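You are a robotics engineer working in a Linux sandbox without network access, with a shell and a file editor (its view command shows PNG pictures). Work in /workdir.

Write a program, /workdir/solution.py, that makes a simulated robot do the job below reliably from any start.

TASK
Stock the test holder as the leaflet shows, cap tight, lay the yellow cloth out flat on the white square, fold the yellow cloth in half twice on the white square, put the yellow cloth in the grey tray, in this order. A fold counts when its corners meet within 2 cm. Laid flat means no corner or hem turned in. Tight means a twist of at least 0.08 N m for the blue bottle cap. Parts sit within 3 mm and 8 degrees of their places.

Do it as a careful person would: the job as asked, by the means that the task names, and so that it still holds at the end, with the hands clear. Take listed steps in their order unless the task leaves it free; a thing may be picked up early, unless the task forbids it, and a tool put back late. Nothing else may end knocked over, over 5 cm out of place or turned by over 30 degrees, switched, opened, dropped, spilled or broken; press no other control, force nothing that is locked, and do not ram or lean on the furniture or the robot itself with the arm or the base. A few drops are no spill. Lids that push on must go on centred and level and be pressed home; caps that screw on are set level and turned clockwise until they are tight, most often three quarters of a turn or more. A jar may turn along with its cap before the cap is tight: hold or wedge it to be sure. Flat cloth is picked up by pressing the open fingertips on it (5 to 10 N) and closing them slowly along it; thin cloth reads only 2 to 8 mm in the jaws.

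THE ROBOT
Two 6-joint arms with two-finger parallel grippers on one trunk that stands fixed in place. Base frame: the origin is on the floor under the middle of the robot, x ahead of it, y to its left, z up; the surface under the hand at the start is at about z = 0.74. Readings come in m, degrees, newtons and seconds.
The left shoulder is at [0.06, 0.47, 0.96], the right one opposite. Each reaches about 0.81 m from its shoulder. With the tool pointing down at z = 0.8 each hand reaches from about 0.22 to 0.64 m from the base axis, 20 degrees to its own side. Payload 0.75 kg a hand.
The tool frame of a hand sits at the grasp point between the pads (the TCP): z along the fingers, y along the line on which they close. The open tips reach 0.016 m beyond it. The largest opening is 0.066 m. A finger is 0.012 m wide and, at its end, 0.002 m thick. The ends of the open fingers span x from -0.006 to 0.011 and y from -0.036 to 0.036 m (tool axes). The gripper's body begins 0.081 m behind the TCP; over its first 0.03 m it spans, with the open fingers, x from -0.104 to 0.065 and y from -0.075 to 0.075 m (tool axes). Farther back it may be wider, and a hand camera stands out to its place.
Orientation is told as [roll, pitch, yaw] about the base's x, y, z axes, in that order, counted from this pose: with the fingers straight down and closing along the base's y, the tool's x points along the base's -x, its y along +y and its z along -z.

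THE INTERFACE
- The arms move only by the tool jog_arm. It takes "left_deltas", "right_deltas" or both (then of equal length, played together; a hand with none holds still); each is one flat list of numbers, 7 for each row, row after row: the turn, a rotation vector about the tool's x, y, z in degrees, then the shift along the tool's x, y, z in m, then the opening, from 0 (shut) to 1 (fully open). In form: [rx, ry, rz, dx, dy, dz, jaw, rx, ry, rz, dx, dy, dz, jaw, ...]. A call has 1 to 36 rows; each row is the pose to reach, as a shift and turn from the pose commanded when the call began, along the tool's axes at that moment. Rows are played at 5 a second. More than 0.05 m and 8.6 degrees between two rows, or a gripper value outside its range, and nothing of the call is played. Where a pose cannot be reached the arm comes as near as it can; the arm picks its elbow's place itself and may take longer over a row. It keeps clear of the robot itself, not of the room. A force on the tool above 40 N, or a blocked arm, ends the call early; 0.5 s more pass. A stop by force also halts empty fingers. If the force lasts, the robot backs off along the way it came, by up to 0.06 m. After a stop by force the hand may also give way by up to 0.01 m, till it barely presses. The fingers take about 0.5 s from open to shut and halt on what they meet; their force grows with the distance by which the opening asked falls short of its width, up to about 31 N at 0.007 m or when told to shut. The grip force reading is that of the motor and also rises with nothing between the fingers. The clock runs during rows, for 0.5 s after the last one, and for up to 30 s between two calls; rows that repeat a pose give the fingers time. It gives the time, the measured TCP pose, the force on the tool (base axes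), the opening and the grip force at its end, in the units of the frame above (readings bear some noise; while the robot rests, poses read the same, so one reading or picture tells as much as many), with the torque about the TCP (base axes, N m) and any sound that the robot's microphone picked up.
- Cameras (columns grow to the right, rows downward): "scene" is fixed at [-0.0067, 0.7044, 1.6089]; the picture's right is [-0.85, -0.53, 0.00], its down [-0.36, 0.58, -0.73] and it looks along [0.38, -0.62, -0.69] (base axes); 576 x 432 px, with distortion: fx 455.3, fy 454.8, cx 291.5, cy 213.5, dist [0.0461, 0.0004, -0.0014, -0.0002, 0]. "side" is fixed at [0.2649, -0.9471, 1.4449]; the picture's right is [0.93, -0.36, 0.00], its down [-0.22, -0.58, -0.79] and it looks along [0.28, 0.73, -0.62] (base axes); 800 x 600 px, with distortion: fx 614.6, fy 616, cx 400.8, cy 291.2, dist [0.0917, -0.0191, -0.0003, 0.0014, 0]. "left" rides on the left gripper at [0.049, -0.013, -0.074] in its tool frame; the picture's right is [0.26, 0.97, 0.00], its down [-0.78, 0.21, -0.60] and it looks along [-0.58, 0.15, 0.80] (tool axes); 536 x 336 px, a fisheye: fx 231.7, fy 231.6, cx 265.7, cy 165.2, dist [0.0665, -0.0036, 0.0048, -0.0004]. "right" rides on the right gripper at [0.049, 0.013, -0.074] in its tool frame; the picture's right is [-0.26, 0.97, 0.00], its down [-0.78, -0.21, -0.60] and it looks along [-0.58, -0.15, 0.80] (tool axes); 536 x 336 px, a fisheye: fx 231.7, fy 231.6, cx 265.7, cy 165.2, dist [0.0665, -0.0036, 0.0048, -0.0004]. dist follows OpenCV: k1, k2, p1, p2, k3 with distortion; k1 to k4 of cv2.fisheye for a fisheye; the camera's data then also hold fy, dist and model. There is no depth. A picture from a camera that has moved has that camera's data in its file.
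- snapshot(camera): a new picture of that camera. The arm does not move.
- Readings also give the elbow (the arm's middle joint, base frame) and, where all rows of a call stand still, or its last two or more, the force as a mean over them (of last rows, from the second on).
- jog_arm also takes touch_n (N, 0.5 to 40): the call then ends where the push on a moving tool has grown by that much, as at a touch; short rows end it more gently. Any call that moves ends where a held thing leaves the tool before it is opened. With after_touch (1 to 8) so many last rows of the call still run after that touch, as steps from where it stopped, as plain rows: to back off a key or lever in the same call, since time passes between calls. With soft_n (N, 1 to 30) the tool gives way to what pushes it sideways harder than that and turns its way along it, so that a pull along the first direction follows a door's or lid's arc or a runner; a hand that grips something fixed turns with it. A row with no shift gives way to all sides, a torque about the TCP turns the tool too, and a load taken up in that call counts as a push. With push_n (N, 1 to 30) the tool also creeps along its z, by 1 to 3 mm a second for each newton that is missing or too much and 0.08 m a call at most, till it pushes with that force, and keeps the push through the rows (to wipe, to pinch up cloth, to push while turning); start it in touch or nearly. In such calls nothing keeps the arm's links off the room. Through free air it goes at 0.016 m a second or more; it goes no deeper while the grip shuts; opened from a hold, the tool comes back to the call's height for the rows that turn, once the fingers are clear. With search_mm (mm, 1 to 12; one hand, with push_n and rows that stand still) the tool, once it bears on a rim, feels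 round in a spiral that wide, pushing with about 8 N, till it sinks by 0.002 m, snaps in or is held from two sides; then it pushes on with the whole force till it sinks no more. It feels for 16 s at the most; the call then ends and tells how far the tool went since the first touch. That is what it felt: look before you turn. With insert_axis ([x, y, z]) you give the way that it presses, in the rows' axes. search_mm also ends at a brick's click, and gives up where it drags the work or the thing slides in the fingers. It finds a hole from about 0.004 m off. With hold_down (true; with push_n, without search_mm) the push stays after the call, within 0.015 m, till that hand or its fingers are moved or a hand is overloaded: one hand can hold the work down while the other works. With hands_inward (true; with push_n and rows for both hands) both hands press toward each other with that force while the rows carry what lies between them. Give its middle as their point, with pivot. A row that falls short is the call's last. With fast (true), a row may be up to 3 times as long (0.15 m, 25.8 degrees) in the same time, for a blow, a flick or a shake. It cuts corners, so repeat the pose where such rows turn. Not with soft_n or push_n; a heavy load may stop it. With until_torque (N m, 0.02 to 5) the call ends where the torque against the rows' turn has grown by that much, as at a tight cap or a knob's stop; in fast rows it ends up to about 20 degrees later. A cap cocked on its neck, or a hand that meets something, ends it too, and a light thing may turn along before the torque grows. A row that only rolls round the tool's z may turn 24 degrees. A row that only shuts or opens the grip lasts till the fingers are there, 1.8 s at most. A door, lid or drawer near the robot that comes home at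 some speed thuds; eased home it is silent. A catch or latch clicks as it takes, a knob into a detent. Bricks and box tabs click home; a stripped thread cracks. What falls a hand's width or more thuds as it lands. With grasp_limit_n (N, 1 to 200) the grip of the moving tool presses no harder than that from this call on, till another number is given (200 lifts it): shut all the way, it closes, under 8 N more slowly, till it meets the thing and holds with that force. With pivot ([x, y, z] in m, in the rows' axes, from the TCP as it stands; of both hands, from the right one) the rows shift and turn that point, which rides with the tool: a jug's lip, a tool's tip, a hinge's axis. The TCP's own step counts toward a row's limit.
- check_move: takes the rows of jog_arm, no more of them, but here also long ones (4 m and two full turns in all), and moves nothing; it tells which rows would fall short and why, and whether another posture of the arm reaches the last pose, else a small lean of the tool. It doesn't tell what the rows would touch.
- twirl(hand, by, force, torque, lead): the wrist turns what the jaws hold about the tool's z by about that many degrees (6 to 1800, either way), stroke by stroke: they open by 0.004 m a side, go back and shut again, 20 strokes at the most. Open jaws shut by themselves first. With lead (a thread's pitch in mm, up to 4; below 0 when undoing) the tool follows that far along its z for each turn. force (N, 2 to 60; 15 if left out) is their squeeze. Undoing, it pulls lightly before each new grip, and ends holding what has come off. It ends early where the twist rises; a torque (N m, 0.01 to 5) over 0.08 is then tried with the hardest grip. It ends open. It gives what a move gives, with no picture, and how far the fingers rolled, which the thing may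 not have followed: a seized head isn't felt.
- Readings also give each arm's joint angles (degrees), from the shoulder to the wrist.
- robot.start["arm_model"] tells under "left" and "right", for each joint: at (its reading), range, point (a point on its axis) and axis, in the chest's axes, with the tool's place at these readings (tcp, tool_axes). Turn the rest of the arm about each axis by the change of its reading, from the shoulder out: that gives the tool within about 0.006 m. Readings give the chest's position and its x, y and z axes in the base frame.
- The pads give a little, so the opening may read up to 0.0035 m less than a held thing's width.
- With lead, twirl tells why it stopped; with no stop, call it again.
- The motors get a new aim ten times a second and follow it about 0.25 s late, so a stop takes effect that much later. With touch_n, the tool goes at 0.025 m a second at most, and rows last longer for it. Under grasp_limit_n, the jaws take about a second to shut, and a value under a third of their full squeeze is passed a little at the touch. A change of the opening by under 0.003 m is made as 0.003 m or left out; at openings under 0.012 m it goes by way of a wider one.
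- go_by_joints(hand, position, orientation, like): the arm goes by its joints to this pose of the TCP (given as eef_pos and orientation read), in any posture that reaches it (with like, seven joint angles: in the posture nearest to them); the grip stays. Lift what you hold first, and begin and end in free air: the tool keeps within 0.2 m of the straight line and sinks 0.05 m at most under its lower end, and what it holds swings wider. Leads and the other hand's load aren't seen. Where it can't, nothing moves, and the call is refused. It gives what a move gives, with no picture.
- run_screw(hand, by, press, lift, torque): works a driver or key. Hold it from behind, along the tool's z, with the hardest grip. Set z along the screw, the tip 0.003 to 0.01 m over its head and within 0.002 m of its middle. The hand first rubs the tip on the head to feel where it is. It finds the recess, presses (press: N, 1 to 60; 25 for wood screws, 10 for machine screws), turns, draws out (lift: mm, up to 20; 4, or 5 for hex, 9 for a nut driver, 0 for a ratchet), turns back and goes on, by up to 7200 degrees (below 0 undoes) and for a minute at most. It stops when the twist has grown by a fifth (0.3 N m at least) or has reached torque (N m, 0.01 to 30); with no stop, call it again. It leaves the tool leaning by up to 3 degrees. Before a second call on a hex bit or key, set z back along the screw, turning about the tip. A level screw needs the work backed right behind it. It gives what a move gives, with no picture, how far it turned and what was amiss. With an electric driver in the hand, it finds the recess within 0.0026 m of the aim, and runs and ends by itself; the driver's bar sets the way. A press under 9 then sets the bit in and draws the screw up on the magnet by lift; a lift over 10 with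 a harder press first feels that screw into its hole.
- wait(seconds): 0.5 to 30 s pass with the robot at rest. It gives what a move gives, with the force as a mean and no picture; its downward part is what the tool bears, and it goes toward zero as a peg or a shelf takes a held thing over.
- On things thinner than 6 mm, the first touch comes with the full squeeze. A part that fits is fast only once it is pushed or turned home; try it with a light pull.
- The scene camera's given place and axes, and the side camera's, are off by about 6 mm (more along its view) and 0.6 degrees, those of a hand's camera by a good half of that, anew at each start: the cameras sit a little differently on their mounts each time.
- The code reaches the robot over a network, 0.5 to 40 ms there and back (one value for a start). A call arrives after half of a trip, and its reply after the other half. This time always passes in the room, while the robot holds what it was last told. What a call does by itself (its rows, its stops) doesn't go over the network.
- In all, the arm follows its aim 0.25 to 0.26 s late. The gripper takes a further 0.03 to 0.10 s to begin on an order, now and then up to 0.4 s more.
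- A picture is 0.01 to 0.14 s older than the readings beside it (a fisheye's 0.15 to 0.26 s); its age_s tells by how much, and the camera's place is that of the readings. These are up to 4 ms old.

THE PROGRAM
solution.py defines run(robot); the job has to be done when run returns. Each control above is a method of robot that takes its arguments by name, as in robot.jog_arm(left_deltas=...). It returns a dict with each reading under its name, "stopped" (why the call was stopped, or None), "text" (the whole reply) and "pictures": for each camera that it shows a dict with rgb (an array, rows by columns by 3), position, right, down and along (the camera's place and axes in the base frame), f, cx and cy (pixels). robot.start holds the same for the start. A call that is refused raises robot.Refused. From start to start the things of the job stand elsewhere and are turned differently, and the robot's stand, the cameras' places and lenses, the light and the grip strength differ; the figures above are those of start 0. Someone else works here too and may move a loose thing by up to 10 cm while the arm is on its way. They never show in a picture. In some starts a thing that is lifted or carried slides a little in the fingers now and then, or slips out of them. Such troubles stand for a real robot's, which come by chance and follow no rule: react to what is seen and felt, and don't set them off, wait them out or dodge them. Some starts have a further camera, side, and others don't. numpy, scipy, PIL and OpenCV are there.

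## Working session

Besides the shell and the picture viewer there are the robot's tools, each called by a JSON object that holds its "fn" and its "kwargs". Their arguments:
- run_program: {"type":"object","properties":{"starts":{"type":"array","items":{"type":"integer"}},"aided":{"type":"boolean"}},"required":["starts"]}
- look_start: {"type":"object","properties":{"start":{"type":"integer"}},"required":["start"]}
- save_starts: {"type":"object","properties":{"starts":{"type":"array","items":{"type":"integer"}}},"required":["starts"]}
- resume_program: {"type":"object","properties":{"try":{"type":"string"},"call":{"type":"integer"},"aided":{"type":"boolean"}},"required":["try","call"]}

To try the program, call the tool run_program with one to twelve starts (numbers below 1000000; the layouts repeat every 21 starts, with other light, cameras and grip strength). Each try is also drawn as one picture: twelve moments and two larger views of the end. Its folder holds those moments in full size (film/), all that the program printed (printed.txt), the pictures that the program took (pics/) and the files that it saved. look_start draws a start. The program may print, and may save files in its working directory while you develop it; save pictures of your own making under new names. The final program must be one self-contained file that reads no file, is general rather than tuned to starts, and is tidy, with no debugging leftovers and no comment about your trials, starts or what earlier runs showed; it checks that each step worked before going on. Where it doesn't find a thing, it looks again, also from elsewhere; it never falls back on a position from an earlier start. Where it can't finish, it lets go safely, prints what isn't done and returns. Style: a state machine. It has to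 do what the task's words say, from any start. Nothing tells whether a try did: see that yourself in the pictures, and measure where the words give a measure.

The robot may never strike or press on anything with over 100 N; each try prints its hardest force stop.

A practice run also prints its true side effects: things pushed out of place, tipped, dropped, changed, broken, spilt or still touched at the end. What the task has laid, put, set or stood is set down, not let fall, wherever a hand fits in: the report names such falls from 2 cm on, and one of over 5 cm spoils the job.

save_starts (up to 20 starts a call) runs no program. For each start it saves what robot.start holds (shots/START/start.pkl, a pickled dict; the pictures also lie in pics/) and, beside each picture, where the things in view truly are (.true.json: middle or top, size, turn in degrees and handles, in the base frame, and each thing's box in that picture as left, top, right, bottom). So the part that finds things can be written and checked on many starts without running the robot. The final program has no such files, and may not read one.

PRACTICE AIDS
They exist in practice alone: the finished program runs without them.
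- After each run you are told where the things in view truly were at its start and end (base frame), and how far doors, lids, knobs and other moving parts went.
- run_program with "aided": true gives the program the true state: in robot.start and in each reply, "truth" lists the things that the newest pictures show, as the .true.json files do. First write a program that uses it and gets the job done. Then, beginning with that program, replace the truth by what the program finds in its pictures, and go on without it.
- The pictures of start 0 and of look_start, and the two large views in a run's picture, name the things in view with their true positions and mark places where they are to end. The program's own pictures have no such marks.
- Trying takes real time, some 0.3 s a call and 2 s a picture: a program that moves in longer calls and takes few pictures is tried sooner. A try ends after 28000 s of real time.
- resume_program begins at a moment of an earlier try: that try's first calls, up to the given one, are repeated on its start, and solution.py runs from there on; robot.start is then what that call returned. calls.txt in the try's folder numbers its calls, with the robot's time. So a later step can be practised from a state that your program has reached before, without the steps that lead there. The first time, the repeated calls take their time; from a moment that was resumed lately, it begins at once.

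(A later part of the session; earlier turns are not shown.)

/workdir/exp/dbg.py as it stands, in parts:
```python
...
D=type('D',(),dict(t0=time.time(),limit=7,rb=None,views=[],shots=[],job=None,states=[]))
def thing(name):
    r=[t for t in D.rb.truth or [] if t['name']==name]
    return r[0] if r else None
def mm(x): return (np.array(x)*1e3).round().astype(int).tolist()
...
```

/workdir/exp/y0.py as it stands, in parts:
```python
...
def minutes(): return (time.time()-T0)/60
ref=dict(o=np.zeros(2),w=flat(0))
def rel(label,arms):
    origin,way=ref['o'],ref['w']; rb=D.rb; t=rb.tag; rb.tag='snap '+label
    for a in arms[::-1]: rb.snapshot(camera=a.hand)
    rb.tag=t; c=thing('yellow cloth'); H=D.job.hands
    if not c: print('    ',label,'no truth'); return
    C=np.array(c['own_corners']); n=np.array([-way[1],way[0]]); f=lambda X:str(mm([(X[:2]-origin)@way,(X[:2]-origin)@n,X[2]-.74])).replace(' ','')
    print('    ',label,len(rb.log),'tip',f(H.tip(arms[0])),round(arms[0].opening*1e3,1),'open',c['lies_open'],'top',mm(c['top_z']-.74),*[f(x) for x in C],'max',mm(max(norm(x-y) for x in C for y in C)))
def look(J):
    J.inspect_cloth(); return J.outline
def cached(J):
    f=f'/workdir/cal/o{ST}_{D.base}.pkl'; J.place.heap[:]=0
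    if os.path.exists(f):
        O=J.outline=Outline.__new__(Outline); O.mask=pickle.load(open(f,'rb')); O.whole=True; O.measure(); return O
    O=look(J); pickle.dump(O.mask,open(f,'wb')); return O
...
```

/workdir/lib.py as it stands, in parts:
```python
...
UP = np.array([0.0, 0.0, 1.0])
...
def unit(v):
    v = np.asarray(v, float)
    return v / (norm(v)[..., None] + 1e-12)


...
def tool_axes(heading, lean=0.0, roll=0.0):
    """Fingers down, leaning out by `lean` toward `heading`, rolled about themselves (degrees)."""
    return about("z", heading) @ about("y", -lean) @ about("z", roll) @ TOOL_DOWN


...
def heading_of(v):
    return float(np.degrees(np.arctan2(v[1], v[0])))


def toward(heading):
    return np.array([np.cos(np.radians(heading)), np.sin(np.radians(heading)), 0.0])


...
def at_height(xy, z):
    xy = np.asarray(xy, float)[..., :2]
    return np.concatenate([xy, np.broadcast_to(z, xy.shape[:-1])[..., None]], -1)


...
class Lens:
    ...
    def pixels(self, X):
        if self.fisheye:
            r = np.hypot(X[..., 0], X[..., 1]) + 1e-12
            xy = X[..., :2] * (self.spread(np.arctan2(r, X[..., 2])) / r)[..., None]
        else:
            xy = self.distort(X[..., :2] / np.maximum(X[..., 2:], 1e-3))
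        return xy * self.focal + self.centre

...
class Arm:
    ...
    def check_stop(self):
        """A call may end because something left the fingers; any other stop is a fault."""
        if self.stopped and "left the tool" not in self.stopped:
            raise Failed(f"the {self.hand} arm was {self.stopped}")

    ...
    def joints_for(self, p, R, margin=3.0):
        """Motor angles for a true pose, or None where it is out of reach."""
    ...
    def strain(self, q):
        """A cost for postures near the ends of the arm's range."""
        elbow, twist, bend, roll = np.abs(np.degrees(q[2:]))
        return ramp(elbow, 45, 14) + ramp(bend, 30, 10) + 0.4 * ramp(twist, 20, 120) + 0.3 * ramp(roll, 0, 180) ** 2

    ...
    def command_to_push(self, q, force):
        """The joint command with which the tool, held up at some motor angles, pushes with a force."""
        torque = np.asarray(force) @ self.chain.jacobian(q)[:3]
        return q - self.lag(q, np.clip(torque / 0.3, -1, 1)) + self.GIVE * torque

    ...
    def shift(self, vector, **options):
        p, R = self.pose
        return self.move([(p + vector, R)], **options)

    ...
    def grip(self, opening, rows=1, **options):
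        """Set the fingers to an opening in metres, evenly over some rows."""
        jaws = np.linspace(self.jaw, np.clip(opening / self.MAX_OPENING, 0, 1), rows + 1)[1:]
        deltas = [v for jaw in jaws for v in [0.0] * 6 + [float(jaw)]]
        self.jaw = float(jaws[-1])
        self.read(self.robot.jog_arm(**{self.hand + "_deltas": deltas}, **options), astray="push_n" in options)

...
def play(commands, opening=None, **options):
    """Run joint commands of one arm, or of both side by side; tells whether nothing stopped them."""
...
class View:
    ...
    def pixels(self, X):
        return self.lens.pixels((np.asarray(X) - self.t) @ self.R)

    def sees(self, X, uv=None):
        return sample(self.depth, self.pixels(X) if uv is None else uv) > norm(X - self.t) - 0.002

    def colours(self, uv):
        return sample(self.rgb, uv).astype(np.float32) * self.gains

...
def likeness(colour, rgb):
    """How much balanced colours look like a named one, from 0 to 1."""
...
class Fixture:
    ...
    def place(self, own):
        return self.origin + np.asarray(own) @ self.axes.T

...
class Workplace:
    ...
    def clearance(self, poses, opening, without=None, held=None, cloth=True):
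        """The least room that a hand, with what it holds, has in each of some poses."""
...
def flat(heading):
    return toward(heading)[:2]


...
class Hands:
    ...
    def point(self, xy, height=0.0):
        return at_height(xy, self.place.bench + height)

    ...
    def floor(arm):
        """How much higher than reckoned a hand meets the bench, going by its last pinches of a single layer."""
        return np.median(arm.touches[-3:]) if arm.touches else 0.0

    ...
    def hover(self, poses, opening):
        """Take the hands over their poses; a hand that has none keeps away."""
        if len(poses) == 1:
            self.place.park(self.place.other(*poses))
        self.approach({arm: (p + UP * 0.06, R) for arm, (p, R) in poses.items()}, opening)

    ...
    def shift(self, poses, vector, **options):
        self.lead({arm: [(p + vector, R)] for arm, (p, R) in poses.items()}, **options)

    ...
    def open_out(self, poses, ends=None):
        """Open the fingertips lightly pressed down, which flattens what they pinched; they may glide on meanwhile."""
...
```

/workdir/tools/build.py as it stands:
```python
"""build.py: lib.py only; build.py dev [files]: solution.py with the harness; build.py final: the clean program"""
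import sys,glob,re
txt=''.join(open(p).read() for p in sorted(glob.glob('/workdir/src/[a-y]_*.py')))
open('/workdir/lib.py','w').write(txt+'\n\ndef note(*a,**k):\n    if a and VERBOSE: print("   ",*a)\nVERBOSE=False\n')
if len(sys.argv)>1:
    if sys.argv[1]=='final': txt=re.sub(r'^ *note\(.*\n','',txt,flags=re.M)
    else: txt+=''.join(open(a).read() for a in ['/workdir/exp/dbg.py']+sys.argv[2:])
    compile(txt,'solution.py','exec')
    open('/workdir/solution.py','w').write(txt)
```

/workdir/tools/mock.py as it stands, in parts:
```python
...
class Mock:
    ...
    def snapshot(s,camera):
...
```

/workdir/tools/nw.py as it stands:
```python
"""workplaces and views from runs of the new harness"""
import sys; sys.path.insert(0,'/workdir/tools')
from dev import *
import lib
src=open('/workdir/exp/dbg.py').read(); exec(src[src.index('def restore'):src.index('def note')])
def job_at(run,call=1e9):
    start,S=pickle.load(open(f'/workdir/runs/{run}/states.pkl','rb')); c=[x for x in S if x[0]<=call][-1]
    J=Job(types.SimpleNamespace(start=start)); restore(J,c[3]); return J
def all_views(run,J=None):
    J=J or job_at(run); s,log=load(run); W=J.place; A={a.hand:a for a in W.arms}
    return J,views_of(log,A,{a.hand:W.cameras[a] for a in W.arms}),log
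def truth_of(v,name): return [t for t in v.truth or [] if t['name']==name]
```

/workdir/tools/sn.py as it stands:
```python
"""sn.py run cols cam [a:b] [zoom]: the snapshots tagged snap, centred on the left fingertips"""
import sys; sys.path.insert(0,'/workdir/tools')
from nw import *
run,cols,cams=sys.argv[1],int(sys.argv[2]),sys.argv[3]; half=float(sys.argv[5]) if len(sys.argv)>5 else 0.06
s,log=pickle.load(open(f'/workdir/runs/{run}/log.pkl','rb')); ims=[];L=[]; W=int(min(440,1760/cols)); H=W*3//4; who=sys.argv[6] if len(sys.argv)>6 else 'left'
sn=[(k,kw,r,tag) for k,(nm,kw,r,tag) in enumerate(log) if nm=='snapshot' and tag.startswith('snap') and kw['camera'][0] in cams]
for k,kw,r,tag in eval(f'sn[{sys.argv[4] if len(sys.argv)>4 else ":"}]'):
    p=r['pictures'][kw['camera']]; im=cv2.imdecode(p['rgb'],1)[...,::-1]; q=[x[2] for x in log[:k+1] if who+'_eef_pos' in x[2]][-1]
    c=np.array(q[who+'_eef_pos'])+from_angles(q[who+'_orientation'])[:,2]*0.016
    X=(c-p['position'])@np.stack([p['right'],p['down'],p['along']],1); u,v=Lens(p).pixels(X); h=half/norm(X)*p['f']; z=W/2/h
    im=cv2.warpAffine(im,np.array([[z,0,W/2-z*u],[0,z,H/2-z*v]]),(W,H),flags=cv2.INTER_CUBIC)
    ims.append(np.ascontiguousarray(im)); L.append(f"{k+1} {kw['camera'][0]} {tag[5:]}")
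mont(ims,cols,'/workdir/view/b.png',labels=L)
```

```bash
cd /workdir; grep -n "def likeness" -A14 src/*.py | cut -c1-170; cat > exp/y1.py <<'E'
def snap(label,arms):
    rb=D.rb; t=rb.tag; rb.tag='snap '+label
    for a in arms: rb.snapshot(camera=a.hand)
    rb.tag=t
def leaning(H,arm,xy,heading,lean):
    best=(np.inf,None)
    for flip in (0,180):
        R=tool_axes(heading,lean,flip); p=H.point(xy+flat(heading)*np.cos(np.radians(lean))*H.TIP_WIDTH/2)-R@H.TIP+UP*(abs(R[2,0])*H.TIP_WIDTH/2+H.floor(arm)); q=arm.joints_for(p,R)
        if q is not None and H.place.clearance([(p,R)],0.04,cloth=False)[0]>0.002: best=min(best,(arm.strain(q)-R[:,0]@toward(heading),(p,R)),key=lambda x:x[0])
    return best[1]
def edge_seen(H,view,xy,inward):
    s=np.arange(-0.025,0.025,0.0005); out=[]
    for a in (-0.012,-0.006,0,0.006,0.012):
        X=H.point(xy+flat(inward)*s[:,None]+flat(inward+90)*a,0.001); uv=view.pixels(X); y=likeness('cloth',view.colours(uv))>0.5; ok=view.sees(X,uv)
        out.append(s[np.argmax(y&ok)] if (y&ok).any() and ok[max(np.argmax(y&ok)-2,0)] else np.nan)
    print('   edge',np.array(out)*1e3); return xy+flat(inward)*np.nan_to_num(np.nanmedian(out))
def EXP(J):
    H=J.hands; W=J.place; O=cached(J); L,Rr=W.arms; snap('first',[L]); span=0.04
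    C=np.array(thing('yellow cloth')['own_corners'])[:,:2]; C=C[np.argsort(C[:,1])]; lo,hi=C[:2].mean(0),C[2:].mean(0); w=unit(hi-lo); n=np.array([-w[1],w[0]])
    for arm,edge,way,lean,inset,drag in ((L,hi+n*0.05,-w,35,0.002,0),(Rr,lo+n*0.05,w,40,-0.001,0.008),(L,hi-w*0.09,n,20,0.0,0),(L,hi+n*0.05,-w,45,0.005,0),(Rr,lo+n*0.05,w,40,0.001,0)):
        h=heading_of(way); N=at_height(way,0); ref.update(o=edge,w=way); pose=leaning(H,arm,edge,h,lean); print(arm.hand,lean,inset,drag)
        if pose is None: print('no pose'); continue
        H.hover({arm:pose},span); H.shift({arm:pose},UP*0.025); D.rb.tag='snap near'; edge=edge_seen(H,W.look(arm),edge,h); D.rb.tag='x'
        pose=leaning(H,arm,edge+way*inset,h,lean); poses={arm:pose}
        H.shift(poses,UP*0.004,step=0.015); play({arm:[arm.command_to_push(arm.joints_for(*pose,margin=-9.0),-UP*4)]}); print('  pressed',mm(arm.pose[0]-pose[0])); snap('pressed',[arm])
        if drag: H.shift(poses,N*drag,step=0.004,force=-UP*4+N*3); pose=(pose[0]+N*drag,pose[1]); poses={arm:pose}
        push=[arm.command_to_push(arm.joints_for(*pose,margin=-9.0),-UP*5)]
        while not play({arm:push*(1+int(arm.opening/0.004))},0.0): arm.check_stop(); arm.jaw=arm.opening/arm.MAX_OPENING
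        arm.grip(0.0,rows=2); H.shift(poses,UP*0.045+N*0.01,step=0.012); rel('up',[arm]); H.shift(poses,UP*0.004,step=0.015); H.open_out(poses)
    print('MIN',minutes())
E
python3 tools/build.py dev exp/y0.py exp/y1.py; sed -i 's/q=\[x\[2\] for x in log\[:k+1\] if who/who=kw["camera"] if len(sys.argv)<=6 else who; q=[x[2] for x in log[:k+1] if who/' tools/sn.py
```

```text
src/d_shapes.py:5:def likeness(colour, rgb):
src/d_shapes.py-6-    """How much balanced colours look like a named one, from 0 to 1."""
src/d_shapes.py-7-    red, green, blue = np.moveaxis(np.log(rgb + 8), -1, 0)
src/d_shapes.py-8-    r, b, light = red - green, blue - green, green - np.log(136.0)
src/d_shapes.py-9-    neutral = lambda: ramp(r, -0.42, -0.25) * ramp(r, 0.4, 0.25) * ramp(b, -0.42, -0.28) * ramp(b, 0.35, 0.2)
src/d_shapes.py-10-    return {
src/d_shapes.py-11-        "bench": lambda: ramp(r, -0.22, -0.36) * ramp(b, 0.0, -0.12) * ramp(b, -0.62, -0.48) * ramp(light, -1.2, -0.9),
src/d_shapes.py-12-        "green": lambda: ramp(r, -0.5, -0.75) * ramp(b, -0.2, -0.4),
src/d_shapes.py-13-        "yellow": lambda: ramp(r, -0.45, -0.25) * ramp(r, 0.5, 0.35) * ramp(b - r, -0.1, -0.3),
src/d_shapes.py-14-        "cloth": lambda: ramp(r, -0.3, -0.1) * ramp(r, 0.65, 0.5) * ramp(b - r, -0.15, -0.35),
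src/d_shapes.py-15-        "orange": lambda: ramp(r, 0.2, 0.4),
src/d_shapes.py-16-        "blue": lambda: ramp(b, 0.1, 0.3) * ramp(r, -0.1, -0.3),
src/d_shapes.py-17-        "white": lambda: neutral() * ramp(light, -0.9, -0.5),
src/d_shapes.py-18-        "black": lambda: ramp(r, -0.4, -0.25) * ramp(b, 0.35, 0.2) * ramp(light, -0.6, -0.9),
src/d_shapes.py-19-        "glass": lambda: ramp(b, -0.2, -0.08) * ramp(b, 0.35, 0.2) * ramp(light, -0.7, -0.4),
```

{"fn": "resume_program", "kwargs": {"try": "048_start59", "call": 194, "aided": true}}

```text
start 59: the program ran to its end; ended at 394 s after 57 calls; force stops 0; side effects: none; picture: runs/053_start59/film.png
truly, at the start (base frame, m): cleaner bottle middle [0.572, -0.107, 0.776], turned 79.0 degrees; black loupe middle [0.518, -0.3, 0.755], turned -3.0 degrees; orange brush middle [0.579, -0.196, 0.745], turned -164.0 degrees; green test cell middle [0.571, -0.294, 0.765], turned 42.0 degrees; green test cell middle [0.657, -0.187, 0.765], turned -159.0 degrees; green test cell middle [0.662, -0.395, 0.765], turned -113.0 degrees; blue bottle cap middle [0.62, -0.387, 0.747], turned -159.0 degrees; yellow cloth middle [0.33, -0.18, 0.76], its own corners [[0.309, -0.111, 0.741], [0.261, -0.184, 0.741], [0.305, -0.255, 0.741], [0.412, -0.165, 0.74]], 26% lying open; white square top [0.435, 0.09, 0.74], turned -90.0 degrees; grey tray top [0.341, -0.456, 0.743], turned -91.0 degrees; grey tray middle [0.341, -0.456, 0.751], turned -91.0 degrees; green safe speaker middle [0.347, -0.586, 0.756], turned -90.0 degrees; silver power switch middle [0.305, -0.586, 0.757], turned -90.0 degrees; green safe speaker middle [0.347, -0.622, 0.756], turned -90.0 degrees; silver power switch middle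 [0.305, -0.622, 0.757], turned -90.0 degrees; white parts board middle [0.325, -0.64, 0.747], turned -90.0 degrees
truly, at the end (base frame, m): cleaner bottle middle [0.572, -0.107, 0.776], turned 79.0 degrees; black loupe middle [0.518, -0.3, 0.755], turned -3.0 degrees; orange brush middle [0.579, -0.196, 0.745], turned -164.0 degrees; green test cell middle [0.571, -0.294, 0.765], turned 42.0 degrees; green test cell middle [0.657, -0.187, 0.765], turned -159.0 degrees; green test cell middle [0.662, -0.395, 0.765], turned -113.0 degrees; blue bottle cap middle [0.62, -0.387, 0.747], turned -159.0 degrees; yellow cloth middle [0.398, 0.087, 0.745], its own corners [[0.46, 0.196, 0.741], [0.456, 0.212, 0.741], [0.432, -0.042, 0.741], [0.439, -0.021, 0.741]], 47% lying open; white square top [0.435, 0.09, 0.74], turned -90.0 degrees; grey tray top [0.341, -0.456, 0.743], turned -91.0 degrees; blue t-shirt middle [0.505, 0.417, 0.757], its own corners (two of the hem, then the upper outer ends) [[0.35, 0.239, 0.767], [0.602, 0.361, 0.796], [0.644, 0.41, 0.799], [0.304, 0.541, 0.744]], the middle of its top edge [0.587, 0.537, 0.757], 30% lying open; folded blue t-shirt middle [0.454, 0.736, 0.769], turned -89.0 degrees; folded blue t-shirt middle [0.459, 0.742, 0.75], turned -91.0 degrees; grey tray middle [0.341, -0.456, 0.751], turned -91.0 degrees; yellow box middle [0.7, 0.645, 0.752], turned -86.0 degrees
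```

```bash
cd /workdir; cat runs/053_start59/out.txt | cut -c1-200; python3 tools/sn.py 053_start59 6 lr 1:16 0.06
```

```text
RESUMED /workdir/runs/048_start59/states.pkl inspect_cloth
left 35 0.002 0
no pose
right 40 -0.001 0.008
   edge [-1.5 -1.5 -1.  -1.5 -1.5]
  pressed [-1, -1, 3]
     up 17 tip [18,1,44] 0.0 open 0.51 top 15 [250,-50,2] [253,-50,1] [-4,-53,1] [11,-48,3] max 257
left 20 0.0 0
   edge [6.  5.5 5.5 5.5 5.5]
  pressed [-2, 0, 1]
     up 35 tip [21,-1,42] 2.1 open 0.49 top 58 [-13,-50,1] [0,-90,1] [-3,166,1] [-18,132,1] max 256
left 45 0.005 0
no pose
right 40 0.001 0
   edge [0.5 0.5 1.  1.5 1. ]
  pressed [1, 0, 4]
     up 52 tip [15,0,46] 2.5 open 0.46 top 60 [234,-56,1] [252,-50,1] [2,-24,15] [16,-39,7] max 253
MIN 4.4114065329233805
END 251 393.5
```

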